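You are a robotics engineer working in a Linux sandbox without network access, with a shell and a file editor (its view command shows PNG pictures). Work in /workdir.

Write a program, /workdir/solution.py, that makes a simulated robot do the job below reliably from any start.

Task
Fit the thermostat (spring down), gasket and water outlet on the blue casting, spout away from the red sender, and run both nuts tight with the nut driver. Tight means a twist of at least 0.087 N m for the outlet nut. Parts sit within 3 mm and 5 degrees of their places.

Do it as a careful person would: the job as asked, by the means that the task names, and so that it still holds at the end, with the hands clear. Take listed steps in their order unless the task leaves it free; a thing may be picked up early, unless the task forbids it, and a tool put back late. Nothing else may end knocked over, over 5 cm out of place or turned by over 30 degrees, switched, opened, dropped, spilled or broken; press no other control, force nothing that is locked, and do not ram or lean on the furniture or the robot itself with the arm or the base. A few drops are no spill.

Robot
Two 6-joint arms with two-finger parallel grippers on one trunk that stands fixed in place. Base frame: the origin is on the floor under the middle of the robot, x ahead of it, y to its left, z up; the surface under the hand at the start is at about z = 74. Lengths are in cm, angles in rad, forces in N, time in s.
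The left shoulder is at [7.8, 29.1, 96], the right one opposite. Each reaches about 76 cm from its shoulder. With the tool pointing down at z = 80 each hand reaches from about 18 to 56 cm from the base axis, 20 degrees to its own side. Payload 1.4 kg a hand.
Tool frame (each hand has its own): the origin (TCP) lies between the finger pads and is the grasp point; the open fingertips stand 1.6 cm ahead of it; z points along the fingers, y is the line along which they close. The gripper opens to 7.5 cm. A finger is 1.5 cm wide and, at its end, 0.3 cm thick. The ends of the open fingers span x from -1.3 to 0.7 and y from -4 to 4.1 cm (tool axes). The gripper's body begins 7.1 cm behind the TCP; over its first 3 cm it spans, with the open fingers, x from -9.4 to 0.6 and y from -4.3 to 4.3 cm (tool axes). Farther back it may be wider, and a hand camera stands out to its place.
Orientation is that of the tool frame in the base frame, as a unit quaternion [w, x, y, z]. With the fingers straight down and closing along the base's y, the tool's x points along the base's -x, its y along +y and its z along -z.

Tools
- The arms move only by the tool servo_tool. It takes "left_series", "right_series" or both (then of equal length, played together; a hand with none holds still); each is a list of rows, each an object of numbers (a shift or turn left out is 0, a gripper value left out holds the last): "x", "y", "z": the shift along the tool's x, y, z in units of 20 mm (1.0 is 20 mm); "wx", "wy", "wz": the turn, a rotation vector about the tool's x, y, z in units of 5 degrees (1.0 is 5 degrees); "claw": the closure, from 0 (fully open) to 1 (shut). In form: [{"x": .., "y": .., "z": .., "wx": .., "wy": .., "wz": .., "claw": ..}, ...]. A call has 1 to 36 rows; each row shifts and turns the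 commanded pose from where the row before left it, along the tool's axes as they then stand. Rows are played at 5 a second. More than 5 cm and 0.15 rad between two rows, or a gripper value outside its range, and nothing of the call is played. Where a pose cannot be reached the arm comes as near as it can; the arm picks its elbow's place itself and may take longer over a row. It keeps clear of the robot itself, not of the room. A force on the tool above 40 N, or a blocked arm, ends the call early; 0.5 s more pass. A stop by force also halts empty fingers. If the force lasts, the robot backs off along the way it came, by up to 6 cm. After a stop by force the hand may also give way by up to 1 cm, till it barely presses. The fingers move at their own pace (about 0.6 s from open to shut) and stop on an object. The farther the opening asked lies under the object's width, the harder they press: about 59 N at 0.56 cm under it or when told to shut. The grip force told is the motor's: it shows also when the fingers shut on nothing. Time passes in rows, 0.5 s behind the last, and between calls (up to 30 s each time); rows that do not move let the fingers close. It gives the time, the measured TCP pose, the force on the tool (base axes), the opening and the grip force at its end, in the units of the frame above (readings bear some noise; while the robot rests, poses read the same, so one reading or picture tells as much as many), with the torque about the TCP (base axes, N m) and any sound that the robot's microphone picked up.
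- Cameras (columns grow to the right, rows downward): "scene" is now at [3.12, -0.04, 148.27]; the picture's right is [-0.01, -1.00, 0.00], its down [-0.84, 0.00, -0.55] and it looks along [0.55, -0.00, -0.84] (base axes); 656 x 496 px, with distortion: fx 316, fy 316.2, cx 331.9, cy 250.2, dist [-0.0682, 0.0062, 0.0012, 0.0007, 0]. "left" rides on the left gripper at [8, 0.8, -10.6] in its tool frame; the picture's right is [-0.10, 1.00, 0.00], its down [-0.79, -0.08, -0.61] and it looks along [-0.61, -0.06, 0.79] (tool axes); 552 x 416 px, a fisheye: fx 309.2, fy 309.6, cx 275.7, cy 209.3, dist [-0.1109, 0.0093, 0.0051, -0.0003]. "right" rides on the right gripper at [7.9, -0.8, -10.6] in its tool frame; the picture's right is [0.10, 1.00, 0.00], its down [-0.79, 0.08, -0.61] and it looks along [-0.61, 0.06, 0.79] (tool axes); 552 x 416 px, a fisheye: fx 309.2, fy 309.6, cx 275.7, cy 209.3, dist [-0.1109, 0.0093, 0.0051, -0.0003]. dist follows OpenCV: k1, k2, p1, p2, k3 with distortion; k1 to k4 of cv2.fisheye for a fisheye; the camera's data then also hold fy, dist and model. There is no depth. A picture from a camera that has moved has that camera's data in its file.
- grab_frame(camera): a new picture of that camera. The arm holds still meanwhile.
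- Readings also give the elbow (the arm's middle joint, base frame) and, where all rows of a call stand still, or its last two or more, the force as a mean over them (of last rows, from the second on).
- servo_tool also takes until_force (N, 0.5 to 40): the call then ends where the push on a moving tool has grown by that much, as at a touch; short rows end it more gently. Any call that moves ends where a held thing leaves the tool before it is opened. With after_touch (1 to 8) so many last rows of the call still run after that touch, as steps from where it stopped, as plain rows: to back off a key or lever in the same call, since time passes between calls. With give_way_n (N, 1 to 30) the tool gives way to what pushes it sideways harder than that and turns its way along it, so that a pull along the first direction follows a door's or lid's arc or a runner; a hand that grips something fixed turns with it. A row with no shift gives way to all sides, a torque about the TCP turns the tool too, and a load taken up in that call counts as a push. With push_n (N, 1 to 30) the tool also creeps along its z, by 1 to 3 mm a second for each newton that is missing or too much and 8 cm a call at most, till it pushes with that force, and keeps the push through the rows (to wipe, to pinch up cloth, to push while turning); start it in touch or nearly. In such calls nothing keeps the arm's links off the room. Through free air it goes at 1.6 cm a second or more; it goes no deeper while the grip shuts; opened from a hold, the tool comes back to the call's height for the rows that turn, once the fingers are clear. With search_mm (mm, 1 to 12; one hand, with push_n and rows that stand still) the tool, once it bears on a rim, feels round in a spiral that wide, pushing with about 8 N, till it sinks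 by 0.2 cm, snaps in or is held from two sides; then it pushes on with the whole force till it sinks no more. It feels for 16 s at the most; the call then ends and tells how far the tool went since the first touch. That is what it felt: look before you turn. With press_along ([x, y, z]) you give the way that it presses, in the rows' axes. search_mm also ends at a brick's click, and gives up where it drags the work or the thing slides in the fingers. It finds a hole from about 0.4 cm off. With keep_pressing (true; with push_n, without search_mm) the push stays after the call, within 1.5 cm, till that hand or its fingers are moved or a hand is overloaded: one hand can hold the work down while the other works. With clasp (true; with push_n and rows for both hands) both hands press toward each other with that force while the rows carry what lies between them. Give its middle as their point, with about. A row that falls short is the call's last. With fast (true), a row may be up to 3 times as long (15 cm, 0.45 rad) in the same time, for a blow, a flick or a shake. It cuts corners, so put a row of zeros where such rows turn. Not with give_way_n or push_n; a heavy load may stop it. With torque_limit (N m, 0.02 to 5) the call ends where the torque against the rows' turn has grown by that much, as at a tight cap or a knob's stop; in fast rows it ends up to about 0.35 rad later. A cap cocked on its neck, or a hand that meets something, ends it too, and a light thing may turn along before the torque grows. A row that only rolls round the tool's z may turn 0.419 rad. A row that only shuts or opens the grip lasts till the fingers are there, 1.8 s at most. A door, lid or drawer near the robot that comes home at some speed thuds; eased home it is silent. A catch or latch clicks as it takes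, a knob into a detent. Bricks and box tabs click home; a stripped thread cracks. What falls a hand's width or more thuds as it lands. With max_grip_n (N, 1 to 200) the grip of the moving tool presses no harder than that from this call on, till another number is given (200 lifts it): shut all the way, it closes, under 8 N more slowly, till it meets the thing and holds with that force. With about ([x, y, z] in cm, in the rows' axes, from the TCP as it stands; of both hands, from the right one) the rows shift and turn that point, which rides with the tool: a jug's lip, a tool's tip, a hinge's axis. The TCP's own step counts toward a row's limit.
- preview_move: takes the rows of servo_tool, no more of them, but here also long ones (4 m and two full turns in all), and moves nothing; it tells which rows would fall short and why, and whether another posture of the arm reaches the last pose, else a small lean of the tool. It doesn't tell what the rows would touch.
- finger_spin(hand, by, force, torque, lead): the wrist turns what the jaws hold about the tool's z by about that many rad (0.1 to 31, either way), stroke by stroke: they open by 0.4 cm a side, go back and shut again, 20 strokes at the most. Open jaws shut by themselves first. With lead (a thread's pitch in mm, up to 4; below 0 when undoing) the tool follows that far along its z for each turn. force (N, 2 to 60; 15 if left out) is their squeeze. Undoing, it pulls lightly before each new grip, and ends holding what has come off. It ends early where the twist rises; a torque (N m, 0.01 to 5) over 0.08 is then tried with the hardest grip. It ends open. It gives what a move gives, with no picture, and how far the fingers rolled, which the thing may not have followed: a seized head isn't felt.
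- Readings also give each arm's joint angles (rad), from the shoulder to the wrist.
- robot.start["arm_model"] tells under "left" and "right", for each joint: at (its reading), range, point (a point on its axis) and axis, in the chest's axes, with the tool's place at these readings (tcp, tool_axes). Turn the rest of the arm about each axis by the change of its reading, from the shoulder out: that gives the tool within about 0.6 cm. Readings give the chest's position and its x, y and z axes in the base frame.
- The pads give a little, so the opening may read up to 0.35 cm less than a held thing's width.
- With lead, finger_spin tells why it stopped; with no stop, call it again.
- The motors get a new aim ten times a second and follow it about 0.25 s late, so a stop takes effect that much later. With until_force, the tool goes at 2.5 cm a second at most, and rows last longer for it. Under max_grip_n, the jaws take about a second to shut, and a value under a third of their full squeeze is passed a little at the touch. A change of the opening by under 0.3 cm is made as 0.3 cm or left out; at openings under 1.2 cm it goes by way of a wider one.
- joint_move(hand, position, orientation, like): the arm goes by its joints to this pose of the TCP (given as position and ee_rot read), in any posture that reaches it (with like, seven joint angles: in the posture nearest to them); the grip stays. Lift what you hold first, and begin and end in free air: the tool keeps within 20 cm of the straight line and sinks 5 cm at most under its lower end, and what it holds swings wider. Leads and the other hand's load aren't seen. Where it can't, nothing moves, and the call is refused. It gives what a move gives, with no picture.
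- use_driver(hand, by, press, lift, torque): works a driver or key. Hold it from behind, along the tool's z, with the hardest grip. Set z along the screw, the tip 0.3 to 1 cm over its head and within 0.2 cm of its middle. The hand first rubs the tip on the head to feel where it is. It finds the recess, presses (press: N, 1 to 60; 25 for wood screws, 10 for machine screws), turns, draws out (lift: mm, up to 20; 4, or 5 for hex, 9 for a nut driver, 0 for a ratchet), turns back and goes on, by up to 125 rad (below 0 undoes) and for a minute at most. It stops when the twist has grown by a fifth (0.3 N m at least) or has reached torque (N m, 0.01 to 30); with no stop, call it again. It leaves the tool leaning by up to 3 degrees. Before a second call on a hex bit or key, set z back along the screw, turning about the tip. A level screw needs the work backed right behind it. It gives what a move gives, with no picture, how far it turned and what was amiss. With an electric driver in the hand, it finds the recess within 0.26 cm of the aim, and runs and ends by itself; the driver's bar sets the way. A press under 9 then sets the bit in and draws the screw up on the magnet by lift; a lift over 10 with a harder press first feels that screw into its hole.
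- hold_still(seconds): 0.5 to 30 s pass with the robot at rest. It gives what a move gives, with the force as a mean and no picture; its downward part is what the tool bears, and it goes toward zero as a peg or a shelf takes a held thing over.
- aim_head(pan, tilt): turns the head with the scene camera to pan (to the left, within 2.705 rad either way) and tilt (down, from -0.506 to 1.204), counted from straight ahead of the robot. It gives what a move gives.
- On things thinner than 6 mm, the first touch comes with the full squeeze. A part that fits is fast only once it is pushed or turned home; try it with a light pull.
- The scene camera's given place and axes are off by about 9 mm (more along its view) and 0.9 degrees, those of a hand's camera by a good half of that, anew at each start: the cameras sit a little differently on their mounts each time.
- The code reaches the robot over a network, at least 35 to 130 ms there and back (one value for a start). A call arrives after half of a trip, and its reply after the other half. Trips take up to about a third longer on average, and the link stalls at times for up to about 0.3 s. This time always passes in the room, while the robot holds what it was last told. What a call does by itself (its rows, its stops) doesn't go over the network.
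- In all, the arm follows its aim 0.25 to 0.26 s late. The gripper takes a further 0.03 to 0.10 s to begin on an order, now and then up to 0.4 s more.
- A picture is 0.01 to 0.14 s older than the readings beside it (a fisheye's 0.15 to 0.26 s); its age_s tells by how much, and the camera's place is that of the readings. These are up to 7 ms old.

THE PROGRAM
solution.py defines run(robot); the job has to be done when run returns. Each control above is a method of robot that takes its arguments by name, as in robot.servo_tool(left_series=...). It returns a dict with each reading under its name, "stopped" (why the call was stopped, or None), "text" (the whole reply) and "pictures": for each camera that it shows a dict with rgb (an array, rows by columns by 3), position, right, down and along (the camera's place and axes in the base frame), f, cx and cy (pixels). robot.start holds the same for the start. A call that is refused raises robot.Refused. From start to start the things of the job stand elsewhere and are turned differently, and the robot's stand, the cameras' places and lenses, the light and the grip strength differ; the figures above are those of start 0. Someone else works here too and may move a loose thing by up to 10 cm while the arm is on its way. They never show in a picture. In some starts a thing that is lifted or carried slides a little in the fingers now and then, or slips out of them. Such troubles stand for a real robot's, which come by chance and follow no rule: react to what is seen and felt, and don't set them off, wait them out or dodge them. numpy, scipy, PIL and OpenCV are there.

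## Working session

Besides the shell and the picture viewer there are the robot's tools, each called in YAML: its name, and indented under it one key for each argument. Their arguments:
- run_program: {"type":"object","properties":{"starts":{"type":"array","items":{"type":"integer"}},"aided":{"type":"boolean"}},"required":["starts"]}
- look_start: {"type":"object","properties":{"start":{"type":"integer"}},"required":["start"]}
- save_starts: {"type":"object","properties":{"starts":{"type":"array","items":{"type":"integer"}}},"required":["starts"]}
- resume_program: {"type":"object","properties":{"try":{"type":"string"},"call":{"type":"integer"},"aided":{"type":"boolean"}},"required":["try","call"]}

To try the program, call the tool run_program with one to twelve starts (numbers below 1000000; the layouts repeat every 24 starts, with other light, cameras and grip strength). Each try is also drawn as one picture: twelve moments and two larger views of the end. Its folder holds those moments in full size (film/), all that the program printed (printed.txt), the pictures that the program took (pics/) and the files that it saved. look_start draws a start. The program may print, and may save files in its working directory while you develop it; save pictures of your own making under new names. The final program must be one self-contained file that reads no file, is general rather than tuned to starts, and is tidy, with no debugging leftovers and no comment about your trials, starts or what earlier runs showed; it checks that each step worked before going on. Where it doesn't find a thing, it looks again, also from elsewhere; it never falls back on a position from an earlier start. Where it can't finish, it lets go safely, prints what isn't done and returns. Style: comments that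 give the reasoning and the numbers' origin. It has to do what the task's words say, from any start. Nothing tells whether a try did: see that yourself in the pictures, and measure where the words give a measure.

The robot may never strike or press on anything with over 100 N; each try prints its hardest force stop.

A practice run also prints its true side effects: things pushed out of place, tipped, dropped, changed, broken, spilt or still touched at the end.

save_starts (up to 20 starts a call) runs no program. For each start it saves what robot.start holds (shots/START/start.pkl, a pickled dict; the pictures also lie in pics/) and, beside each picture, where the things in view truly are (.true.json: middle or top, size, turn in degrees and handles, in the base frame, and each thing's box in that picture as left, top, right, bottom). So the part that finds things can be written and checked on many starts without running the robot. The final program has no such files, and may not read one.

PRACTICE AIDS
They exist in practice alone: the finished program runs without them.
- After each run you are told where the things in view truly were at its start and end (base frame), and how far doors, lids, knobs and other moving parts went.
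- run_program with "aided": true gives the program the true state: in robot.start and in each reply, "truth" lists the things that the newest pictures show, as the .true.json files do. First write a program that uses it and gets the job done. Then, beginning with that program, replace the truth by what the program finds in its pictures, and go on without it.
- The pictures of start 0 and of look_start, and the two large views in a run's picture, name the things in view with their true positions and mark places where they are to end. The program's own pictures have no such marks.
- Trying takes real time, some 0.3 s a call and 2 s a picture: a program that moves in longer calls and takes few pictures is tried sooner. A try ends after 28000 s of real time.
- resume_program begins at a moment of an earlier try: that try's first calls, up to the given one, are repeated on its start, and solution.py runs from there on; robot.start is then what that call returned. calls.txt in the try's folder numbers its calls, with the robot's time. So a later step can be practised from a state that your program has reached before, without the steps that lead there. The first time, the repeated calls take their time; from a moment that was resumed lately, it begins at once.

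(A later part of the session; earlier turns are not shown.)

```bash
cd /workdir && cat src/80_job.py src/90_run.py
```

```text
# ---------------------------------------------------------------- the job

SOCKET_DEPTH = 0.82
MOUTH_DOWN = NUT_TIGHT + NUT_HIGH / 2 - SOCKET_DEPTH      # the height of its mouth on a tight nut
PITCH = 0.1
STROKE = 60 * DEG                                 # from one pair of the handle's flats to the next
TWIST = 12 * DEG                                  # how far the socket feels for a nut's flats, either way
# A seated nut resists by 0.009 N m more with each degree. The reading wanders by 0.05 N m, so a rise of 0.25 is
# safely over the 0.087 asked for, and with half a stroke more still far from the 1.5 that the thread bears.
TIGHT = 0.25
TRIES = 16         # for each step; a fallen thing can take three grasps to put right, and each of them can slip


class Job(Handling):

    def check(self, hand, thing):
        """Look whether a thing that has been let go is in its place, if need be from elsewhere too."""
        goal = frame(thing.goal[:3, 3]) @ turn(Z, yaw_of(thing.pose))
        for look in (lambda: self.look(hand), lambda: self.look_from_afar(goal[:3, 3])):
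            thing.pose = goal
            view = look()
            if view:
                fit = locate(thing.shape, goal, [view], spread(goal, 0.1, 0.15, 0.04, 0.04), self.all_but(thing))
                thing.pose = fit.pose if fit.merit > 0.5 else None
                if thing.in_place():
                    return self.settled(thing)
        thing.pose, thing.last = None, goal
        raise Failed(f'the {thing.name} is not in its place')

    def settled(self, thing):
        """Whether a thing is in its place, where it may also have fallen; it then counts as fitted."""
        if self.holder(thing):
            return False
        if thing.pose is None:
            self.find(thing)
        if thing.in_place():
            thing.pose, thing.fitted = frame(thing.goal[:3, 3]) @ turn(Z, yaw_of(thing.pose) * (thing.slack[3] > 90)), True
        return thing.fitted

    def lower(self, hand, goal, height, radius, force, down):
        """Work the thing held into its place, till it is seen to be less than `down` above it."""
        for wider in (1, 1.4, 1.8):
            self.bring(hand, goal, height)
            self.rub(hand, goal, wider * radius, force)
            pose = self.see_held(hand)
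            if pose[2, 3] < goal[2, 3] + down and np.hypot(*(pose - goal)[:2, 3]) < 0.3:
                return
        raise Failed(f'the {hand.held.name} does not go into its place')

    def fit_thermostat(self):
        if not self.settled(self.thermostat):
            hand, goal = self.take(self.thermostat, spun(self.thermostat.goal, 15)[:, None])
            self.bring(hand, goal, 3.2)             # the spring's end just above the face
            self.lower(hand, goal, 0.8, 0.4, 7.5, 0.11)
            self.let_go(hand, 1.0)
            self.check(hand, self.thermostat)

    def fit_gasket(self):
        if not self.settled(self.gasket):
            # The fingertips stand out below the gasket, so it is let go on the studs, that far above the face.
            hand, goal = self.take(self.gasket, spun(shift(0, 0, 0.68), 180)[:, None])
            # Pushed hard onto the studs' ends it would tip out of the fingers, so it first feels for them.
            self.lower(hand, shift(0, 0, STUD_TOP - 0.15) @ frame(rot=goal[:3, :3]), 0.6, 0.2, 2, 0.08)
            self.rub(hand, goal, 0.08, 0.5)
            self.let_go(hand, 0.8)
            self.check(hand, self.gasket)

    def fit_outlet(self):
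        if not self.settled(self.outlet):
            hand, goal = self.take(self.outlet, self.outlet.goal[None, None])
            self.lower(hand, goal, 1.8, 0.25, 5, 0.45)
            self.let_go(hand, 1.0)
            self.check(hand, self.outlet)

    def start_nut(self, nut):
        """Set a nut on its stud and give it its first part of a turn with the fingers."""
        twist = turn(Z, -30 * DEG)
        goals = spun(nut.goal, 10)
        hand, goal = self.take(nut, np.stack([goals, goals @ twist], 1))
        for radius in (0.25, 0.35, 0.45, 0.35):
            self.bring(hand, goal, 0.5)
            self.rub(hand, goal, radius, 6)
            # Once the thread has it, it stays down under a light pull.
            hand.guide((goal @ twist, -5 * Z, 8), (goal @ twist, 8 * Z, 5))
            pose = self.see_held(hand)
            if np.hypot(*(pose - goal)[:2, 3]) < 0.2 and abs(pose[2, 3] - NUT_STARTED) < 0.18:
                break
        else:
            raise Failed('a nut does not catch on its stud')
        hand.guide((pose, 0 * Z, 3))
        self.let_go(hand, 0.9, 2.5)
        self.check(hand, nut)

    # -- the nut driver

    def arcs(self, nut):
        """For each heading of the driver on a nut, the poses that it passes in turning in and in its strokes."""
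        return np.array([[raised(start, z) @ turn(Z, -share * (STROKE + 2 * TWIST))
                          for z, share in ((0, 0), (0, 0.5), (0, 1), (-1, 0), (-1, 1))]
                         for start in spun(raised(nut.goal, NUT_HIGH / 2), 10)])

    def take_driver(self, nut):
        """Have the driver in a hand, with a lean that will do for both nuts; returns the hand and where strokes begin."""
        driver, arcs = self.driver, self.arcs(nut)
        hand = self.holder(driver)
        if not hand and driver.pose is None:
            self.find(driver)
        if self.best_place(hand, arcs) is None if hand else tilt_of(driver.pose) > 0.5:
            self.return_driver()
        obstacles, upright = self.all_but(driver) + self.room, driver.penalty < FALLEN
        tools, extra = self.arcs(self.nuts[1])[:, :, None] @ driver.grasps[upright], np.full((2, len(upright)), np.inf)
        extra[:, upright] = [self.costs(hand, tools, driver.open, obstacles).max(1).min(0) for hand in self.hands]
        return self.take(driver, arcs, extra)

    def hook_in(self, hand, top, tilt, start, end, twist=0.0):
        """Get the socket's mouth from the top of a nut or a hole down over or into it; says whether it went.

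        The driver leans by `tilt` degrees (back if positive), is set down `start` cm ahead of the middle and slid to `end`,
        so that its low rim drops over the edge even when some millimetres off. Weaving from side to side lets that rim
        centre it. Then it twists to and fro, since a socket only takes a nut with their flats in line within 8 degrees."""
        ahead = unit((top @ inv(hand.grip))[:3, 2] * [1, 1, 0])
        aside = np.cross(Z, ahead)

        def pose(along, side, up, tilt, spin=0.0):
            lean = turn(Z, spin) @ turn(aside, -tilt * DEG)
            return frame(along * ahead + side * aside + up * Z) @ about(top[:3, 3], lean) @ top

        def wave(k, rows):
            return np.sin(2 * np.pi * k / rows)

        first = pose(start, 0, 0, tilt)
        slide = [pose(start + (end - start) * k / 28, min(0.35, 0.5 - k / 80) * wave(k, 8), 0, tilt) for k in range(1, 29)]
        sink = [pose(end * (1 - k / 32), 0.12 * wave(k, 6), -k / 80, tilt * (1 - k / 60), twist * wave(k, 24)) for k in range(1, 25)]
        tools = np.array([first] + sink[5::12]) @ inv(hand.grip)
        if np.isinf(self.costs(hand, tools, hand.opening, self.all_but(self.driver) + self.room).max()):
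            return False
        self.bring(hand, first, 0.8)
        hand.guide((first, 0 * Z, 4), (first, -3 * Z, 3), *[(p, -3 * Z, 1) for p in slide], *[(p, -2 * Z, 1) for p in sink],
                   (raised(top, -0.7), -2 * Z, 8), (raised(top, -1.0), -Z, 3))
        # Standing on the rim it bears 5 to 10 N by now; otherwise only friction holds it up.
        if hand.force[2] < 4.5:
            hand.guide((raised(top, -1.3), -Z, 3))
        reached = self.see_held(hand, 0.05)
        if reached[2, 3] < top[2, 3] - 0.5 and np.hypot(*(reached - top)[:2, 3]) < 0.55:
            return True
        self.lift(hand, 2.5)
        return False

    def see_nut(self, hand, nut, start):
        """With the driver in the hand, see how far down its stud a nut is and how it is turned."""
        # The farther the hand leans, the nearer the socket is to the picture's edge, and the nut is below the socket.
        loads, cost = [], []
        for heading in degrees(-80, 41, 20):
            ahead = unit((turn(Z, heading) @ start @ inv(hand.grip))[:3, 2] * [1, 1, 0])
            aside = np.cross(Z, ahead)
            for back, side, pitch in box((0, 2, 4), (0, -1.5, 1.5), degrees(0, 25, 12)):
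                lean = about(start[:3, 3], turn(aside, pitch) @ turn(Z, heading))
                loads.append(frame(2 * Z - back * ahead + side * aside) @ lean @ start)
                cost.append(0.1 * back + 0.1 * abs(side) + pitch)
        loads, others = np.array(loads), self.all_but(nut, self.driver)
        cost += self.costs(hand, loads @ inv(hand.grip), hand.opening, others + self.room, 0)
        cost[self.clearances(loads, self.driver.balls, others) < 0.7] = np.inf
        around = apply(nut.goal, np.vstack([ring(0.8, -0.8, 8), ring(0.6, 0.4, 8)]))
        for i in np.flatnonzero(np.isfinite(cost)):
            hand.lens.pose = loads[i] @ inv(hand.grip) @ hand.estimate.mount()
            shown = hand.lens.shows(around, others + DRIVER.placed(loads[i])) & hand.lens.inside(hand.lens.pixels(around), 25)
            cost[i] += 10 * (1 - shown.mean()) + 2 * (gap(loads[i], hand.load)[0] < 1)      # a second look is from elsewhere
        self.go(hand, loads[cost.argmin()] @ inv(hand.grip))
        view, others = self.look(hand), self.all_but(nut)
        fits = [fit_edges(NUT, shift(*nut.goal[:2, 3], z) @ turn(Z, a), [view], [0.04, 0.04, 0.08, 0.005, 0.005, 0.15], others, widest=3)
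                for a in degrees(0, 60, 15) for z in np.linspace(NUT_TIGHT, NUT_STARTED, 4)]
        best = max(fits, key=lambda fit: fit.merit)
        if best.merit < 0.5:
            raise Failed('a nut can\'t be made out on its stud')
        nut.pose = shift(*nut.goal[:2, 3], best.pose[2, 3]) @ turn(Z, yaw_of(best.pose))

    def engage(self, hand, nut, start):
        """Set the socket on a nut; returns the driver's pose at the end of a stroke."""
        # Past the driver the nut's turn is hard to see, and the camera is unsure of its distance from the mouth,
        # so later tries aim to either side.
        for aim, spin, tilt in ((0, 0, 20), (0, 0, 15), (-0.15, 20, 20), (0.15, -20, 15), (0, 0, 10)):
            if nut.turned:
                self.see_nut(hand, nut, start)
            nut.turned = True
            behind = TWIST + (yaw_of(start) - yaw_of(nut.pose) + spin * DEG - TWIST) % STROKE
            top = frame(nut.pose[:3, 3] + NUT_HIGH / 2 * Z) @ turn(Z, yaw_of(start) - behind)
            if self.hook_in(hand, top, tilt, aim - 0.3, aim + 0.4, TWIST):
                return raised(top, -SOCKET_DEPTH) @ turn(Z, min(behind - STROKE - TWIST, -TWIST))
        raise Failed('the socket does not go over the nut')

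    def arc(self, hand, pose, start, end):
        """What to send to turn the driver from one angle to another."""
        rows = eased(2 + int(abs(end - start) / 0.1))
        return hand.commands([pose @ turn(Z, start + s * (end - start)) @ inv(hand.grip) for s in rows])

    def drive(self, hand, end):
        """Turn a nut down stroke by stroke till it is tight. The driver stands on the nut while the jaws go back."""
        driver, torques = self.driver, []

        def tight(sent, openings=None):
            hand.play(sent, openings, max_grip_n=200)
            if abs(hand.opening - driver.width) > 0.45:
                raise Failed('the nut driver is not between the fingers')
            torques.append(hand.torque[2])
            # The reading has the wrist's friction in it, 0.05 to 0.15 N m.
            return torques[-1] > TIGHT + np.median([0.15] * 3 + torques[:-1])

        hand.held, driver.pose = None, end
        if tight(self.arc(hand, end, wrap(yaw_of(hand.load) - yaw_of(end)), 0)):
            return
        # Whatever the handle has turned between the pads, the strokes take it as first planned.
        hand.grip = inv(min(driver.grasps[driver.penalty < FALLEN], key=lambda g: np.dot(gap(g, hand.grasp), [0.02, 1])))
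        for n in range(round((NUT_STARTED - NUT_TIGHT) / PITCH * 6) + 12):
            if n % 3 == 0:
                hand.anchor()
            back = [hand.sent] * 3 + self.arc(hand, end, 0, STROKE)
            ahead = back[-1:] * 5 + self.arc(hand, end, STROKE, STROKE / 2)
            if (tight(back + ahead, [driver.open] * (len(back) + 1) + [0] * (len(ahead) - 1))
                    or tight(self.arc(hand, end, STROKE / 2, 0))):
                return
            driver.pose = end = frame([*end[:2, 3], max(MOUTH_DOWN, end[2, 3] - PITCH / 6)], end[:3, :3])
        raise Failed('a nut does not come tight')

    def tighten(self, nut):
        hand, start = self.take_driver(nut)
        if not nut.tight:
            self.drive(hand, self.engage(hand, nut, start))
            nut.tight = True
            hand.anchor()
            self.look(hand)
            # The driver stands on the nut, which tells how it sits in the hand after all those strokes.
            nut.pose = shift(*nut.pose[:2, 3], NUT_TIGHT) @ turn(Z, yaw_of(hand.load))
            hand.held, hand.grip = self.driver, inv(hand.pose) @ raised(nut.pose, MOUTH_DOWN - NUT_TIGHT)
            self.lift(hand, 3.0)
            self.see_held(hand, 0.1)
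        self.see_nut(hand, nut, start)
        if nut.pose[2, 3] > NUT_TIGHT + 0.25:
            nut.tight = False
            raise Failed('a nut is not down on the flange')

    def return_driver(self):
        if self.settled(self.driver):
            return
        tops = spun(frame(HOLDER), 10)
        hand, top = self.take(self.driver, np.stack([tops, raised(tops, -3)], 1))
        ways = (15, 0.1, -0.15), (-12, -0.45, 0.3), (10, -0.1, -0.35), (10, 0.3, 0), (-15, -0.6, 0.5)
        if not any(self.hook_in(hand, top, *way) for way in ways):
            raise Failed('the nut driver does not go into its holder')
        hand.guide((raised(top, -3), -2 * Z, 10))
        self.see_held(hand, 0.05)
        self.let_go(hand, 2.0, 5.0)
        self.check(hand, self.driver)

    # -- all of it

    def recover(self):
        """After a failed step: get the hands up, and find out where the board is and what they still hold."""
        for hand in self.hands:
            hand.anchor()
            if hand.estimate.foot is None:
                continue
            self.lost(hand)
            if hand.held and (hand.puzzled > 2 or abs(hand.opening - hand.width) > 0.8):
                self.put_back(hand)
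            if hand.held and hand.load[2, 3] < 3:
                try:
                    self.lift(hand, 3)
                except Failed:
                    if not self.lost(hand):
                        self.let_go(hand, 2.0, 5.0)
            if not hand.held and hand.pose[2, 3] < 10:
                if hand.opening < 4:
                    hand.jaws(hand.opening + 1.5)
                hand.rise(4)
        if self.blind:
            self.find_board()

    def attempt(self, step):
        for tries in range(1, TRIES + 1):
            try:
                if tries > 1:
                    self.recover()
                return step()
            except Exception as trouble:      # also a sum upset by a bad picture: the hands must not just stop
                if tries == TRIES:
                    raise Failed(trouble) from trouble
                print(f'Trying again, since {trouble}.')

    def look_around(self):
        self.find_board()
        self.survey()

    def steps(self):
        return [('finding the things', self.look_around), ('fitting the thermostat', self.fit_thermostat),
                ('fitting the gasket', self.fit_gasket), ('fitting the outlet', self.fit_outlet),
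                ('starting the left nut', lambda: self.start_nut(self.nuts[0])),
                ('starting the right nut', lambda: self.start_nut(self.nuts[1])),
                ('tightening the left nut', lambda: self.tighten(self.nuts[0])),
                ('tightening the right nut', lambda: self.tighten(self.nuts[1])),
                ('putting the nut driver back', self.return_driver)]

    def withdraw(self):
        """Put down whatever is still held, and take both hands away."""
        if self.holder(self.driver):
            with suppress(Failed):
                self.return_driver()
        for hand in self.hands:
            if hand.held:
                self.put_aside(hand)
        for hand in self.hands:
            self.park(hand)


def run(robot):
    job = Job(robot)
    steps = job.steps()
    try:
        while steps:
            job.attempt(steps[0][1])
            steps.pop(0)
        print('The thermostat, gasket and outlet are fitted, both nuts are tight, and the nut driver is in its holder.')
    except Failed as trouble:
        print(f'Stopping, since {trouble}. Not done: {", ".join(name for name, _ in steps)}.')
    if all(hand.estimate.foot is not None for hand in job.hands):
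        try:
            job.attempt(job.withdraw)
        except Failed as trouble:
            print(f'The hands are not both clear, since {trouble}.')
```

```bash
cd /workdir && cat src/50_hand.py src/55_things.py; cat b.sh x.py x_drop.py; cat dev.py
```

```text
# ---------------------------------------------------------------- a hand

WIDEST = 7.5
STIFFNESS = np.array([300, 290, 280, 16, 28, 15])      # N m per rad, from each joint's lag under a known load


def hand_balls(opening):
    """Balls (x, y, z, radius; tool frame) that cover the hand; the radii include a margin, the least at the tips."""
    zs = np.array([1.6, 1.1, 0.6, 0.1, -0.4, -1.4, -2.4, -3.4, -4.4, -5.4, -6.4])
    thick, back = np.interp(-zs, -FINGER_Z, FINGER_THICK), np.interp(-zs, -FINGER_Z, FINGER_BACK)
    balls = [[0.72 + s * (b - 0.72), side * (opening / 2 + out * t * (1 - 0.6 * s)), z, 0.06 * (1.6 - z)]
             for z, t, b in zip(zs, thick, back) for side in (-1, 1) for s in (0, 0.5, 1) for out in (0, 1)]
    balls += [[x, y, -8.3, 2.2] for x in (-8.6, -4.4, -0.8) for y in (-3.5, 0, 3.5)]    # palm
    balls += [[-4.4, 0, z, 5.0] for z in (-13, -17, -21)]                               # wrist
    balls += [[x, 0, -12, 1.8] for x in (2, 4, 6)] + [[9, 0, -11.8, 3.3]]               # camera on its stalk
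    return np.array(balls)


def pinch(point, heading, lean, depth):
    """The tool's pose with its fingertips `depth` below a point that lies midway across the pads."""
    x, z = np.r_[0.72, 0.72, FINGER_BACK[:6]], np.r_[-6, 1.6, FINGER_Z[:6]]
    ahead, up = z * np.sin(lean) - x * np.cos(lean), -x * np.sin(lean) - z * np.cos(lean)
    low = up.argmin()
    level = up[low] + depth
    middle = (np.interp(level, up[low::-1], ahead[low::-1]) + np.interp(level, up[low:], ahead[low:])) / 2
    return frame(point) @ turn(Z, heading) @ shift(-middle, 0, -level) @ turn(Y, -lean) @ DOWN


def raised(t, height):
    return shift(0, 0, height) @ t


def eased(n):
    """Shares of a way for n rows that start and stop softly."""
    return (1 - np.cos(np.arange(1, n + 1) * np.pi / n)) / 2


class Hand:
    """One arm. Poses are those of the true tool in the board's frame, unless they are called read or sent."""

    def __init__(self, robot, side):
        self.robot, self.side = robot, side
        self.arm = Linkage(robot.start['arm_model'][side], robot.start['chest position'])
        self.estimate = self.q = self.held = self.grip = self.grasp = None
        self.taken = self.width = None      # the tool's pose and opening when it took hold
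        self.puzzled = 0                    # pictures in a row in which the thing held could not be made out
        self.take(robot.start)
        self.sent = self.read
        self.lens = View(robot.start['pictures'][side])
        self.mount = inv(self.read) @ self.lens.told
        self.estimate = Estimate(self.arm, self.mount)
        outward = np.sign(self.arm.root[1])
        self.rest = self.arm.inverse(tool_pose([25, 42 * outward, 98], 0.5 * outward, 0))
        self.finger_looks = 0
        self.casts = []

    @property
    def pose(self):
        return self.estimate.tool(self.q)

    @property
    def load(self):
        """The pose of the thing held."""
        return self.pose @ self.grip

    def note(self, read):
        q = self.arm.inverse(read)
        if np.isfinite(q).all():
            if self.estimate:
                self.estimate.moved(q - self.q)
            self.read, self.q = read, q

    def take(self, reply):
        w, x, y, z = reply[self.side + '_ee_rot']
        self.note(frame(reply[self.side + '_position'], Rotation.from_quat([x, y, z, w]).as_matrix()))
        self.opening = reply[self.side + '_opening']
        self.force, self.torque = np.array(reply[self.side + '_ft_force']), np.array(reply[self.side + '_torque'])
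        self.reply = reply

    # -- moving

    def play(self, sent, openings=None, **options):
        """Send poses as rows. If the robot stops them early, that is a failure."""
        rows = []
        for pose, opening in zip(sent, np.broadcast_to(np.array(openings), len(sent))):
            start = self.sent
            n = int(max(np.divide(gap(start, pose), [4.5, 0.14]))) + 1       # a row may take 5 cm and 0.15 rad
            for k in range(n):
                step = unscrew(inv(self.sent) @ blend(start, pose, (k + 1) / n))
                rows.append(dict(zip(('x', 'y', 'z', 'wx', 'wy', 'wz'), np.r_[step[:3] / 2, step[3:] / (5 * DEG)].tolist())))
                if opening is not None:
                    rows[-1]['claw'] = float(np.clip(1 - opening / WIDEST, 0, 1))
                self.sent = self.sent @ screw(step)
        for i in range(0, len(rows), 36):
            try:
                self.take(self.robot.servo_tool(**{self.side + '_series': rows[i:i + 36]}, **options))
                stopped = self.reply['stopped']
            except self.robot.Refused as refusal:
                stopped = self.reply['stopped'] = str(refusal)
            if stopped:
                self.anchor()
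                raise Failed(f'the {self.side} arm was stopped: {stopped}')

    def anchor(self):
        """Rows count from the robot's own aim. That is unknown after a stop, and creeps by 0.2 mm with each stroke of
        work in contact; a joint move on the spot sets it anew."""
        x, y, z, w = Rotation.from_matrix(self.read[:3, :3]).as_quat().tolist()
        try:
            reply = self.robot.joint_move(hand=self.side, position=self.read[:3, 3].tolist(), orientation=[w, x, y, z],
                                          like=list(self.reply[self.side + '_joint angles']))
        except self.robot.Refused:
            if self.reply['stopped']:
                self.sent = self.read
            return
        self.sent = self.read
        self.take(reply)

    def commands(self, poses, force=0 * Z):
        """What to send for these poses. The thing held is borne, and exerts a force (N) through its origin."""
        angles = self.estimate.angles(np.array(poses))
        if self.arm.room(angles).min() < 0:
            raise Failed(f'a pose is out of the {self.side} arm\'s reach')
        if self.held:
            force = force + self.held.weight * Z
            # The joints are springs, the wrist's much softer than the others: just aiming below a surface would
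            # shove sideways as hard as down. So each joint is led by its own share of the load.
            for q in angles:
                tips = np.array([(self.estimate.tool(q + d) @ self.grip)[:3, 3] for d in np.eye(7, 6) * 1e-5])
                q += (tips[:6] - tips[6]) * 1e3 @ force / STIFFNESS
        return [self.arm.forward(q) for q in angles]

    def swing(self, waypoints, opening=None):
        """Go through joint angles at up to 20 cm and 0.7 rad a second."""
        sent, here = [], self.arm.inverse(self.sent)
        for there in waypoints:
            for n in range(2, 200):
                leg = [self.arm.forward(here + s * (there - here)) for s in np.r_[0, eased(n)]]
                if (np.array([gap(a, b) for a, b in zip(leg, leg[1:])]) < [4.0, 0.14]).all():
                    break
            sent, here = sent + leg[1:], there
        self.play(sent + sent[-1:], opening)

    def line(self, target, speed=6.0, opening=None):
        """Go straight to a pose at up to `speed` cm a second."""
        start, end = self.sent, self.commands([target])[0]
        distance, angle = gap(start, end)
        n = int(np.ceil(max(1, 8 * distance / speed, 12 * angle)))
        self.play([blend(start, end, s) for s in eased(n)] + [end], opening)

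    def over(self, pose, height):
        """A pose raised by a height, or by as much of it as the arm reaches."""
        poses = (raised(pose, h) for h in np.arange(height, 0, -0.5))
        return next((p for p in poses if self.arm.room(self.estimate.angles(p)) > 0.02), pose)

    def rise(self, height):
        target = self.over(self.pose, height)
        if target[2, 3] > self.pose[2, 3]:
            self.line(target, 4)

    def guide(self, *legs):
        """Lead the thing held through legs of (its pose, the force it is to exert there, rows to get there)."""
        sent = [self.sent]
        for pose, force, rows in legs:
            start, end = sent[-1], self.commands([pose @ inv(self.grip)], force)[0]
            sent += [blend(start, end, (k + 1) / rows) for k in range(rows)]
        self.play(sent[1:] + sent[-1:])

    def settle(self, target, within=0.04, tries=4):
        """Friction leaves the arm 1 to 2 mm short of its aim: aim beyond by what is missing."""
        want = self.arm.forward(self.estimate.angles(target))
        for _ in range(tries):
            distance, angle = gap(self.read, want)
            if distance < within and angle < 10 * within * DEG + DEG or distance > 1.0:
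                break
            self.play([self.sent @ screw(0.8 * unscrew(inv(self.read) @ want))] * 2)

    def jaws(self, opening, squeeze=200):
        self.play([self.sent] * 5, opening, max_grip_n=squeeze)

    # -- seeing

    def camera(self, x=None):
        return self.estimate.tool(self.q, x) @ self.estimate.mount(x)

    def see_fingers(self, view):
        """The fingers' outline tells how the camera sits on the hand, which is off by up to a centimetre."""
        fingers = make_fingers(self.opening)
        view.pose = self.estimate.mount()

        def measure(prior):
            start = None
            if not self.finger_looks:
                slope = np.linalg.norm(view.slopes, axis=2).clip(0, 0.8)
                shifts = np.stack(np.meshgrid(*[np.arange(-1.44, 1.45, 0.08)] * 3), -1).reshape(-1, 1, 3)
                score = sample(cv2.GaussianBlur(slope, (0, 0), 1), view.pixels(fingers.edges[::5, :3] + shifts)).mean(1)
                start = np.r_[shifts[score.argmax(), 0], 0, 0, 0]
            fit = fit_edges(fingers, np.eye(4), [view], prior, start=start, widest=2 if self.finger_looks else 4)
            return fit if fit.share > 0.6 else None

        if self.estimate.learn(lambda x: inv(self.estimate.mount(x)), measure, [0.03] * 3 + [0.003] * 3):
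            self.finger_looks += 1

    def look(self, scenery, others):
        """Take a picture and correct the estimate by where the scenery shows in it."""
        view = View(self.robot.grab_frame(camera=self.side)['pictures'][self.side])
        self.note(view.told @ inv(self.mount))
        if not self.held and self.opening > 4 and self.finger_looks < 8:
            self.see_fingers(view)
        view.screen = (make_fingers(self.opening) + PALM).placed(inv(self.estimate.mount()))
        view.pose = self.camera()
        cast = None if self.held else view.cast(BARE_WOOD[~(CASTING + others).hides(BARE_WOOD, view.eye)])
        self.casts += [] if cast is None else [cast]
        view.balance = np.median(self.casts or [np.ones(3)], axis=0).astype(np.float32)

        def measure(prior):
            # What is near the fingers counts most: errors of the lens then shift both alike.
            tip = self.pose[:3, 3]
            fit = locate(scenery, np.eye(4), [view], prior, others,
                         lambda e: 1 / (0.6 + (np.linalg.norm(e[:, :3] - tip, axis=1) / 20) ** 2))
            view.strange = fit.share < 0.5 and fit.count > 150
            return fit if fit.share > 0.5 and fit.count > 80 or fit.share > 0.7 and fit.count > 35 else None

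        view.fit = self.estimate.learn(lambda x: inv(self.camera(x)), measure, [0.01] * 3 + [0.0005] * 3)
        view.pose = self.camera()
        return view


# ---------------------------------------------------------------- loose things

def degrees(*args):
    return np.arange(*args) * DEG


def spun(t, step):
    return np.array([t @ turn(Z, a) for a in degrees(0, 360, step)])


def spread_out(poses, balls):
    return np.einsum('nij,bj->nbi', poses[:, :3, :3], balls[:, :3]) + poses[:, None, :3, 3]


def pinches(point, depth, headings, leans):
    return [pinch(point, heading, lean, depth) for heading in headings for lean in leans]


def round_bar(pose, depth):
    """Pinches across a bar that runs along a pose's z, from every side."""
    across = pinches([0, 0, 0], depth, [0, np.pi], degrees(-30, 61, 15))
    return [side @ turn(Y, np.pi / 2) @ g for side in spun(pose, 15) for g in across]


def over_board(point):
    """How far inside the board's edge a point is."""
    return min(15 - abs(point[0] - 5), 34 - abs(point[1]))


def spread(pose, across, up, tilt, spin):
    """A covariance in a thing's own frame, from spreads along and about the board's axes."""
    rot = np.kron(np.eye(2), pose[:3, :3])
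    return rot.T @ np.diag(np.square([across, across, up, tilt, tilt, spin])) @ rot


class Thing:
    """A loose thing: how it looks, how it can lie and how it can be held.

    middle, size: the middle and about the least width of its patch of paint
    rests: the ways it can lie, as (tilt, the direction in its own frame that it has fallen to, headings to try);
        the first is the one to lay it in when it has fallen badly
    twins: turns in its own frame that leave it the same
    width, room: the jaws' opening on it, and how much more to come in; squeeze: their force
    weight: in N, from how far the arm sags with it"""

    def __init__(self, name, shape, paint, middle, size, rests, twins, width, room, squeeze, weight=0.0):
        self.name, self.shape, self.paint, self.middle, self.size = name, shape, paint, np.array(middle, float), size
        self.twins, self.width, self.room, self.open, self.squeeze = np.array(twins), width, room, width + room, squeeze
        self.weight, self.loosened = weight, width + 0.5      # the least opening that lets it go
        self.in_hand = shape
        self.corners = np.vstack([solid[3] for solid in shape.solids])
        self.rests = [self.laid(turn(Z, a * DEG) @ turn(Y, tilt * DEG) @ turn(Z, -towards * DEG))
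                      for tilt, towards, headings in rests for a in headings]
        ways = (np.array(self.rests)[:, None] @ self.twins).reshape(-1, 4, 4)
        self.ways = ways[np.unique(ways[:, 2, :3].round(2) + 0.0, axis=0, return_index=True)[1]]      # whatever the heading
        few = self.corners[np.unique(np.round(self.corners / 0.7), axis=0, return_index=True)[1]]
        self.balls = np.c_[few, np.zeros(len(few))]
        self.grasps, self.penalty, self.widths = np.zeros((0, 4, 4)), np.zeros(0), np.zeros(0)
        self.used = []                          # the grasps tried so far
        self.pose = self.goal = self.slack = self.home = None
        self.last = shift(-8, 0, 0)             # where it was last known to be
        self.fitted = self.turned = self.tight = False

    def belongs(self, goal, *slack):
        """Its place in the end, and how far from that it may seem to be: across, up, in tilt and in spin (degrees)."""
        self.goal, self.slack = goal, np.array(slack)
        return self

    def in_place(self):
        if self.pose is None:
            return False
        off = inv(self.goal) @ self.like(self.pose, self.goal)
        return ([np.hypot(*off[:2, 3]), off[2, 3], tilt_of(off) / DEG, abs(yaw_of(off)) / DEG] < self.slack).all()

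    def laid(self, pose):
        return raised(pose, -apply(pose, self.corners)[:, 2].min())

    def allow(self, grasps, penalty=0.0, width=None):
        """Add grasps (tool poses in its own frame), save those in which the open hand would be inside it."""
        width = width or self.width
        grasps, balls = np.array(grasps), hand_balls(width + self.room)
        grasps = grasps[(self.shape.clearance(spread_out(grasps, balls)) - balls[:, 3]).min(1) > 0]
        self.grasps = np.concatenate([self.grasps, grasps])
        self.penalty = np.r_[self.penalty, np.full(len(grasps), penalty)]
        self.widths = np.r_[self.widths, np.full(len(grasps), width)]
        return self

    def index(self, grasp):
        return abs(self.grasps - grasp).sum((1, 2)).argmin()

    def width_in(self, grasp):
        return self.widths[self.index(grasp)]

    def like(self, pose, other):
        """Of the poses that look the same as this one, the nearest to another."""
        twins = pose @ self.twins
        return twins[np.einsum('nij,ij->n', twins[:, :3, :3], other[:3, :3]).argmax()]

    def guesses(self, view, masked, scenery):
        """Resting poses, with scores, on the patches of its paint that are not masked."""
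        found, rests = [], np.array(self.rests)
        middles = np.array([apply(rest, self.middle) for rest in rests])
        # What stands is borne under its origin, what lies under its middle.
        feet = np.where(rests[:, 2, 2:3] > 0.8, rests[:, :3, 3] - middles, 0) * [1, 1, 0]
        for uv, level in product(view.patches(self.paint, self.size, masked), LEVELS):
            places = view.on_level(np.tile(uv, (len(rests), 1)), level + middles[:, 2])
            around = np.vstack([ring(0.5 * self.size, level - 0.1, 8), (level + 0.3) * Z])
            rooms = scenery.clearance(around + (places * [1, 1, 0] + feet)[:, None])
            for rest, middle, place, room in zip(rests, middles, places, rooms):
                borne, free = level == TABLE or room[:-1].min() < 0, room[-1] > 0 or over_board(place) < 0.5 * self.size
                if borne and free:
                    found.append(sweep(self.shape, frame(place - middle) @ rest, view, self.paint, 0.7 * self.size))
        return found


# The heights of all that a thing can lie on: table, board, cleats, the casting's two ledges, blocks, face and flange.
LEVELS = (TABLE, BOARD_TOP, -4.9, -4.35, -3.0, -2.6, 0, GASKET_THICK + FLANGE_THICK)
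MAKESHIFT = 3.0      # the penalty of a grasp that only serves to lay a thing down better
FALLEN = 2.0         # and of one that only serves to stand the driver in its holder


def make_nut_thing(side):
    nut = Thing('nut', NUT, BRASS, [0, 0, 0], 0.5, [(0, 0, (0, 20, 40)), (90, 90, range(0, 180, 30))],
                [*spun(np.eye(4), 60), *spun(turn(X, np.pi), 60)], 1.0, 1.1, 30)
    # Next to the board's edge there is only room for fingers that are set back or come at an angle to the flats;
    # the closing pads then turn the nut square.
    for askew in (0, -20, 20):
        for back in (0, 0.3, 0.55):
            grasps = [g for a in degrees(askew, 360 + askew, 60)
                      for g in pinches(apply(turn(Z, a), [-back, 0, 0]), 0.3, [a], degrees(0, 41, 8))]
            nut.allow(grasps, MAKESHIFT if back > 0.4 else 2 * back + 0.03 * abs(askew))
    # A nut on its side is taken across its corners, if need be only by its nearer end.
    lying = turn(Y, np.pi / 2) @ turn(Z, -np.pi / 2)
    for back, steepest in ((0, 40), (0.3, 40), (0.55, 32), (0.7, 16), (0.85, 16)):
        nut.allow([twin @ inv(lying) @ g for twin in nut.twins
                   for g in pinches([-back, 0, 0], 0.4, [0], degrees(-16, steepest + 1, 8))], MAKESHIFT + 3 * back)
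    return nut.belongs(shift(0, side * STUD_Y, NUT_STARTED), 0.2, 0.3, 12, 180)


def make_things():
    same, every = np.eye(4), range(0, 360, 20)
    thermostat = Thing('thermostat', THERMOSTAT, BRASS, [0, 0, 0], 2.0, [(56, 0, every), (0, 0, [0]), (180, 0, [0])],
                       spun(same, 15), 3.1, 1.6, 40, 0.7)
    thermostat.allow(pinches([0, 0, 0.72], 0.45, degrees(0, 360, 15), degrees(-45, 61, 7.5)))
    # Upside down it can only be taken by its spring.
    thermostat.allow(turn(X, np.pi) @ pinches([0, 0, 1.6], 0.8, degrees(0, 360, 15), degrees(-45, 61, 7.5)), MAKESHIFT, 2.55)
    thermostat.belongs(shift(0, 0, SEAT), 0.2, 0.13, 2.5, 180)
    # The gasket is taken by its wall, between the rails that hold it 0.8 cm above the board. Its thin edge sinks into
    # the pads, and a hard squeeze near their tips would push it out of them.
    gasket = Thing('gasket', GASKET, GREEN, [0, 0, 0], 3.0, [(0, 0, range(0, 180, 15))], spun(same, 180), 1.35, 1.0, 22)
    for a in np.r_[degrees(-20, 21, 10), degrees(160, 201, 10)]:
        gasket.allow(pinches(apply(turn(Z, a), [3.02, 0, 0.08]), 0.62, [a - 90 * DEG, a + 90 * DEG], degrees(0, 51, 7.5)))
    # One that has fallen is taken wherever its wall is free. Off a bare top it only comes on the very fingertips,
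    # best on their whole width, and is then laid back on its rails.
    for depth, leans, penalty in ((0.62, degrees(-10, 41, 10), 1.0), (0.1, [0], MAKESHIFT), (0.1, degrees(30, 61, 10), MAKESHIFT + 0.7)):
        for a in np.r_[degrees(-45, 46, 15), degrees(135, 226, 15)]:
            gasket.allow(pinches(apply(turn(Z, a), [3.05, 0, 0.08]), depth, [a - 90 * DEG, a + 90 * DEG], leans), penalty)
    gasket.belongs(same, 0.25, 0.22, 3.5, 4).home = shift(6.5, 22, -4.7)
    # Knocked over, the outlet lies on its spout's end or nearly upside down; the rests are those of its convex hull.
    fallen = [(tilt, towards, range(0, 360, 30)) for tilt, towards in ((62, 0), (67, 30), (67, -30), (143, 140), (143, -140))]
    outlet = Thing('outlet', OUTLET, GREY, [0.8, 0, 2.0], 3.6, [(0, 0, range(0, 360, 15))] + fallen, [same], 5.2, 1.6, 200, 1.6)
    outlet.allow(pinches([0, 0, 2.0], 0.95, degrees(0, 360, 10), degrees(0, 61, 7.5)))
    outlet.allow(pinches([0, 0, 2.0], 0.95, degrees(0, 360, 15), np.r_[degrees(-30, 0, 10), 70 * DEG]), MAKESHIFT)
    outlet.allow(round_bar(SPOUT @ shift(0, 0, 3.5), 0.6), MAKESHIFT, 3.05)
    outlet.belongs(shift(0, 0, GASKET_THICK), 0.25, 0.25, 3, 4)
    # The driver stands, leans against the casting, lies on its handle, or has its socket up on a ledge or block.
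    rests = [(0, 0, [0]), (25, 90, range(0, 360, 45)), (90, 90, every), (106, 90, every)]
    driver = Thing('nut driver', DRIVER, BRASS, [0, 0, 7.0], 2.4, rests, spun(same, 60), 2.85, 2.3, 200, 1.2)
    driver.allow(pinches([0, 0, 7.4], 2.0, degrees(0, 360, 60), degrees(10, 66, 5)))
    # A fallen driver is taken across its handle. Only with the hand leaning well towards the socket can it be stood up.
    lying = turn(Y, np.pi / 2) @ turn(Z, -np.pi / 2)
    for headings, leans, penalty in (([0], degrees(-30, -19, 5), FALLEN), ([0, np.pi], degrees(0, 41, 10), MAKESHIFT)):
        driver.allow([twin @ inv(lying) @ g for twin in driver.twins for g in pinches([7, 0, 0], 1.1, headings, leans)], penalty)
    # Next to the casting or far away it takes what there is: either end of the handle, askew, or leaning sideways.
    for along, askew, (roll, depth) in product((5.6, 7, 8.6), (0, -22, 22), ((0, 0.9), (-15, 0.6), (15, 0.6), (30, 0.3), (-30, 0.3))):
        grasps = [shift(along, 0, 0) @ turn(X, roll * DEG) @ g
                  for g in pinches([0, 0, 0], depth, degrees(askew, 360 + askew, 180), degrees(-15, 61, 15))]
        driver.allow([twin @ inv(lying) @ g for twin in driver.twins for g in grasps],
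                     MAKESHIFT + 0.5 + 0.3 * abs(along - 6.5) + 0.03 * (abs(askew) + abs(roll)))
    # From close by, the handle's glossy rim mirrors the room rather than showing its paint.
    driver.loosened, driver.in_hand = driver.open, make_driver(ANY)
    driver.home = driver.belongs(frame([*HOLDER[:2], BOARD_TOP]), 0.4, 0.6, 8, 180).goal
    return [thermostat, gasket, outlet, driver, make_nut_thing(1), make_nut_thing(-1)]
#!/bin/sh
cd /workdir; cat src/[0-8]*.py devtools.py "$@" > solution.py; python -c "import ast;ast.parse(open('/workdir/solution.py').read())"
def run(robot):
    dev_run(robot)
def run(robot):
    dice = np.random.default_rng(int(robot.start['pictures']['scene']['rgb'].astype(int).sum()) % 100000)
    play = Hand.play
    state = dict(n=0)
    def slippy(self, sent, openings=None, **o):
        if (self.held is not None and self.held.name == 'nut driver' and state['n'] < 2 and openings is None and tilt_of(self.load) < 0.5
                and self.load[2, 3] > (2.3 if abs(self.load[1, 3]) < 12 else -2.0) and dice.random() < 0.25):
            state['n'] += 1
            play(self, sent[:dice.integers(1, len(sent) + 1)], **o)
            log('TESTDROP at', self.load[:3, 3].round(1))
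            play(self, [self.sent] * 5, self.opening + 2.0)
            play(self, [self.sent] * 5, 0)
            raise Failed('the test let the driver go')
        return play(self, sent, openings, **o)
    Hand.play = slippy
    dev_run(robot)
import glob,pickle,sys,time,json,os
for f in sorted(glob.glob('/workdir/src/[0-8]*.py')): exec(compile(open(f).read(),f,'exec'))
from mont import mont
np.set_printoptions(precision=3,suppress=True,linewidth=170)
def rd(r,h):
    q=r[h+'_ee_rot']; return frame(r[h+'_position'],Rotation.from_quat([q[1],q[2],q[3],q[0]]).as_matrix())
def paint_on(v,items,sc=2,crop=None,gam=0.8,flip=True,others=None):
    im=(255*(v.rgb[...,::-1]/255.)**gam).astype(np.uint8)
    im=cv2.resize(im,None,fx=sc,fy=sc,interpolation=cv2.INTER_CUBIC)
    for shape,t in items:
        e=v.edges_of(shape,t,others)
        if not len(e): continue
        uv,n=v.normals(e,t); o,s=v.steps(uv,n,e[:,16],2); ok=(s*np.exp(-.5*(o/.7)**2)).max(1)>0.3
        for u,k in zip(uv,ok): cv2.circle(im,tuple(int(a) for a in ((u+.5)*sc-.5)*8),int(8*max(.6,sc/4)),(0,255,0) if k else (0,0,255),-1,cv2.LINE_AA,3)
    if crop is not None:
        c,r=crop; c=(np.array(c)*sc).astype(int); r=int(r*sc); im=cv2.copyMakeBorder(im,r,r,r,r,0); c=np.clip(c,0,np.array(im.shape[1::-1])-2*r); im=im[c[1]:c[1]+2*r,c[0]:c[0]+2*r]
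    return im[::-1,::-1].copy() if flip and v.fisheye else im
exec(compile(open('/workdir/devtools.py').read(),'devtools','exec'))
def true_poses(truth,origin):
    out=[]
    for t in truth:
        c=np.array(t['centre'])-origin; yaw=(t['yaw']+90)*DEG; n=t['name']
        if 'wax' in n: out.append(('thermostat',frame(c+[0,0,.7]),t['tilt']))
        elif n=='water outlet': out.append(('outlet',frame(c-[0,0,3.7])@turn(Z,yaw)@shift(-1.15,0,0),t['tilt']))
        elif n=='outlet nut': out.append(('nut',frame(c)@turn(Z,yaw),t['tilt']))
        elif 'gasket' in n: out.append(('gasket',frame(c-[0,0,.1])@turn(Z,yaw),t['tilt']))
        elif 'driver' in n: out.append(('nut driver',frame(c-[0,0,4.9])@turn(Z,yaw),t['tilt']))
    return out
def surveys(pat='runs/023_*'):
    for d in sorted(glob.glob(pat),key=lambda s:int(s.split('start')[1])):
        if os.path.exists(d+'/survey.pkl'):
            b,vs,tr,o=undump(d+'/survey.pkl')
            for v in vs: v.rgb=v.rgb.astype(np.float32)
            th={}
            for t in tr:
                for k in t: th[k['name'],tuple(k['centre'])]=k
            yield d.split('start')[1],b,vs,true_poses(th.values(),o)
def pic_of(run,call):
    calls=[int(l.split()[0]) for l in open(run+'/calls.txt') if 'grab_frame' in l]
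    files=[f for f in sorted(glob.glob(run+'/pics/*.png'),key=lambda s:int(os.path.basename(s).split('_')[0])) if '/000_' not in f]
    f=files[calls.index(call)]; d=json.load(open(f[:-3]+'json')); d['rgb']=cv2.imread(f)[...,::-1].copy()
    return f.split('_')[-1][:-4],d
class Fake:
    calls=0
    def __init__(s,run): s.run=run
    def grab_frame(s,camera):
        side,d=pic_of(s.run,s.calls); assert side==camera; return {'pictures':{side:d}}
def relook(job,run,call,opening=None):
    fake=Fake(run); fake.calls=call; side,_=pic_of(run,call); h=job.hands[side=='right']; h.robot=fake
    if opening is not None: h.opening=opening
    return h,job.look(h)
```

```bash
cd /workdir && ls runs 2>/dev/null | tail -15; ls -d */ | head -30; cat src/40_estimate.py; cat src/10_geometry.py
```

```text
069_start156
069_start157
069_start158
070_start200
070_start201
070_start202
070_start203
070_start204
070_start205
070_start206
070_start207
070_start208
070_start209
070_start210
070_start211
pics/
runs/
shots/
src/
src_052/
src_061/
src_067/
src_069/
start0/
v/


# ---------------------------------------------------------------- where a hand truly is

class Estimate:
    """A Kalman filter for the errors of one arm, in the board's frame.

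    The motors' readings miss the true hand by degrees. The errors are: a fixed offset in each joint, a slack in each
    joint that changes as it moves, the camera's seat on the hand, and where the arm's foot stands."""

    OFFSET, SLACK, SEAT, FOOT = (slice(6 * i, 6 * i + 6) for i in range(4))
    PLAY = np.array([0.12, 0.15, 0.2, 0.3, 0.3, 0.3]) * DEG

    def __init__(self, arm, mount):
        self.arm, self.nominal_mount = arm, mount
        self.foot, self.x = None, np.zeros(24)
        # The spreads are those that the robot's description gives for its joints and cameras.
        self.cov = np.diag(np.r_[np.array([1, 1.2, 1.5, 2.5, 2.5, 2.5]) * DEG, self.PLAY, [0.45] * 3, [0.5 * DEG] * 3, [0] * 6] ** 2)

    def place(self, board):
        """Begin anew from where the head's camera sees the board."""
        self.foot = inv(board) @ frame(self.arm.root)
        self.x[self.FOOT] = self.cov[self.FOOT] = self.cov[:, self.FOOT] = 0
        self.cov[self.FOOT, self.FOOT] = covariance([1.5, 1.5, 0.4, 0.15 * DEG, 0.15 * DEG, DEG])

    def base(self, x=None):
        x = self.x if x is None else x
        return self.foot @ screw(x[self.FOOT]) @ frame(-self.arm.root)

    def tool(self, q, x=None):
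        x = self.x if x is None else x
        return self.base(x) @ self.arm.forward(q + x[self.OFFSET] + x[self.SLACK])

    def mount(self, x=None):
        return self.nominal_mount @ screw((self.x if x is None else x)[self.SEAT])

    def angles(self, poses):
        """The readings at which the tool truly has these poses."""
        return self.arm.inverse(inv(self.base()) @ poses) - self.x[self.OFFSET] - self.x[self.SLACK]

    def moved(self, change):
        """The slack is forgotten as the joints move."""
        keep = np.ones(24)
        keep[self.SLACK] = np.exp(-(abs(change) + 0.3 * abs(change).max()) / 0.3)
        self.x *= keep
        self.cov *= np.outer(keep, keep)
        self.cov[self.SLACK, self.SLACK] += np.diag(self.PLAY ** 2 * (1 - keep[self.SLACK] ** 2))

    def rates(self, relative):
        back = inv(relative(self.x))
        return np.stack([unscrew(back @ relative(self.x + 1e-5 * d)) * 1e5 for d in np.eye(24)], 1)

    def learn(self, relative, measure, noise):
        """relative(x) is a shape's pose as the camera would see it; measure(prior) gives a Fit about that, or None."""
        rates, before = self.rates(relative), relative(self.x)
        prior = rates @ self.cov @ rates.T + covariance(noise)
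        fit = measure(prior)
        if fit is not None:
            gain = self.cov @ rates.T @ np.linalg.inv(prior)
            found = before @ screw(fit.x)
            # The first corrections are large, so a second step takes up what the linear one leaves.
            self.x += gain @ fit.x
            self.x += gain @ unscrew(inv(relative(self.x)) @ found) * (np.linalg.norm(fit.x[:3]) > 0.5)
            self.cov -= gain @ (prior - fit.cov) @ gain.T
        return fit
from contextlib import suppress
from functools import cached_property
from itertools import product

import cv2
import numpy as np
from scipy.spatial import ConvexHull
from scipy.spatial.transform import Rotation

DEG = np.pi / 180
X, Y, Z = np.eye(3)


class Failed(Exception):
    """A step could not be done."""


# ---------------------------------------------------------------- poses (4 x 4 matrices, cm)

def unit(v):
    v = np.asarray(v, float)
    return v / (np.linalg.norm(v, axis=-1, keepdims=True) + 1e-12)


def frame(p=(0, 0, 0), rot=None):
    t = np.eye(4)
    t[:3, 3] = p
    if rot is not None:
        t[:3, :3] = rot
    return t


def shift(x, y, z):
    return frame((x, y, z))


def turn(axis, angle=1.0):
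    return frame(rot=cv2.Rodrigues(np.asarray(axis, float) * angle)[0])


def rotvec(t):
    return Rotation.from_matrix(t[:3, :3]).as_rotvec()


def inv(t):
    return frame(-t[:3, :3].T @ t[:3, 3], t[:3, :3].T)


def apply(t, points):
    return np.asarray(points, float) @ t[:3, :3].T + t[:3, 3]


def screw(v):
    """The pose that shifts by v[:3] and turns by the rotation vector v[3:]."""
    return frame(v[:3], cv2.Rodrigues(np.asarray(v[3:], float))[0])


def unscrew(t):
    return np.r_[t[:3, 3], rotvec(t)]


def about(point, t):
    """The motion t, taken about a point instead of the origin."""
    return frame(point) @ t @ frame(-np.asarray(point, float))


def blend(a, b, s):
    return frame(a[:3, 3] + s * (b[:3, 3] - a[:3, 3]), (a @ turn(rotvec(inv(a) @ b), s))[:3, :3])


def gap(a, b):
    """Distance and angle between two poses."""
    return np.linalg.norm(a[:3, 3] - b[:3, 3]), np.linalg.norm(rotvec(inv(a) @ b))


def wrap(angle, period=2 * np.pi):
    return (angle + period / 2) % period - period / 2


def yaw_of(t):
    return np.arctan2(t[1, 0] - t[0, 1], t[0, 0] + t[1, 1])


def tilt_of(t):
    return np.arccos(np.clip(t[2, 2], -1, 1))


DOWN = np.diag([-1.0, 1.0, -1.0, 1.0])


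def tool_pose(point, heading, lean):
    """Fingers down at a point, then leaning so that they point along the heading; the jaws stay level."""
    return frame(point) @ turn(Z, heading) @ turn(Y, -lean) @ DOWN


class Linkage:
    """Closed-form kinematics of one arm. Its angles are: base yaw, shoulder, elbow, wrist pitch, wrist swing, roll."""

    def __init__(self, model, chest):
        used = [0, 1, 3, 4, 5, 6]
        at, limits = np.array(model['at'])[used], np.array(model['range'])[used]
        points, axes = np.array(model['point'])[used], unit(np.array(model['axis'])[used])
        # Turn the model into the posture with the upper arm upright and the tool down; read the links off there.
        home = np.array([0, 0, 1, 1, 1, 0]) * np.pi / 2
        t = frame(chest)
        for i in range(6):
            step = about(points[i], turn(axes[i], home[i] - at[i]))
            points[i], axes[i] = apply(t, points[i]), t[:3, :3] @ axes[i]
            t = t @ step
        tcp = apply(t, model['tcp'])
        wrist = np.r_[points[5, :2], points[4, 2]]
        self.root = np.r_[points[0, :2], points[1, 2]]
        self.offset = points[1, 0] - points[0, 0]
        self.upper = points[2, 2] - points[1, 2]
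        fore = points[3] - points[2]
        self.fore, self.bend = np.hypot(fore[0], fore[2]), np.arctan2(fore[0], fore[2])
        self.drop = points[3, 2] - wrist[2]
        self.wrist = (wrist - tcp) * [-1, 0, -1]
        signs = np.sign((axes * [Z, Y, Y, Y, X, Z]).sum(1))
        self.limits = np.sort((limits - home[:, None]) * signs[:, None], axis=1)
        self.limits[2, 0] = max(self.limits[2, 0], 0.3 - self.bend)      # never a straight elbow

    def joints(self, q):
        """Shoulder, elbow, forearm's end and wrist."""
        pitch = np.array([q[1], q[1] + q[2] + self.bend, q[1] + q[2] + q[3] + np.pi])
        links = np.array([self.upper, self.fore, self.drop])
        r = self.offset + np.r_[0, np.cumsum(links * np.sin(pitch))]
        return self.root + np.c_[r * np.cos(q[0]), r * np.sin(q[0]), np.r_[0, np.cumsum(links * np.cos(pitch))]]

    def forward(self, q):
        rot = (turn(Z, q[0]) @ turn(Y, q[1] + q[2] + q[3]) @ turn(X, q[4]) @ turn(Z, q[5]) @ DOWN)[:3, :3]
        return frame(self.joints(q)[3] - rot @ self.wrist, rot)

    def inverse(self, t):
        """Angles for one pose or a stack of them; nan where the arm is too short."""
        t = np.asarray(t)
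        w = t[..., :3, :3] @ self.wrist + t[..., :3, 3] - self.root
        yaw = np.arctan2(w[..., 1], w[..., 0])
        c, s = np.cos(yaw)[..., None], np.sin(yaw)[..., None]
        m = t[..., :3, :3] * [-1, 1, -1]
        ahead, side, up = c * m[..., 0, :] + s * m[..., 1, :], c * m[..., 1, :] - s * m[..., 0, :], m[..., 2, :]
        pitch = np.arctan2(ahead[..., 2], up[..., 2])
        swing = -np.arcsin(np.clip(side[..., 2], -1, 1))
        roll = np.arctan2(side[..., 0], side[..., 1])
        r = np.hypot(w[..., 0], w[..., 1]) - self.offset + self.drop * np.sin(pitch)
        h = w[..., 2] + self.drop * np.cos(pitch)
        with np.errstate(invalid='ignore'):
            knee = np.arccos((r * r + h * h - self.upper ** 2 - self.fore ** 2) / (2 * self.upper * self.fore))
        shoulder = np.arctan2(r, h) - np.arctan2(self.fore * np.sin(knee), self.upper + self.fore * np.cos(knee))
        elbow = knee - self.bend
        return np.stack([yaw, shoulder, elbow, pitch - shoulder - elbow, swing, roll], -1)

    def room(self, q):
        """How far (rad) the nearest joint is from its end; negative out of reach."""
        return np.nan_to_num(np.minimum(q - self.limits[:, 0], self.limits[:, 1] - q).min(-1), nan=-1.0)
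```

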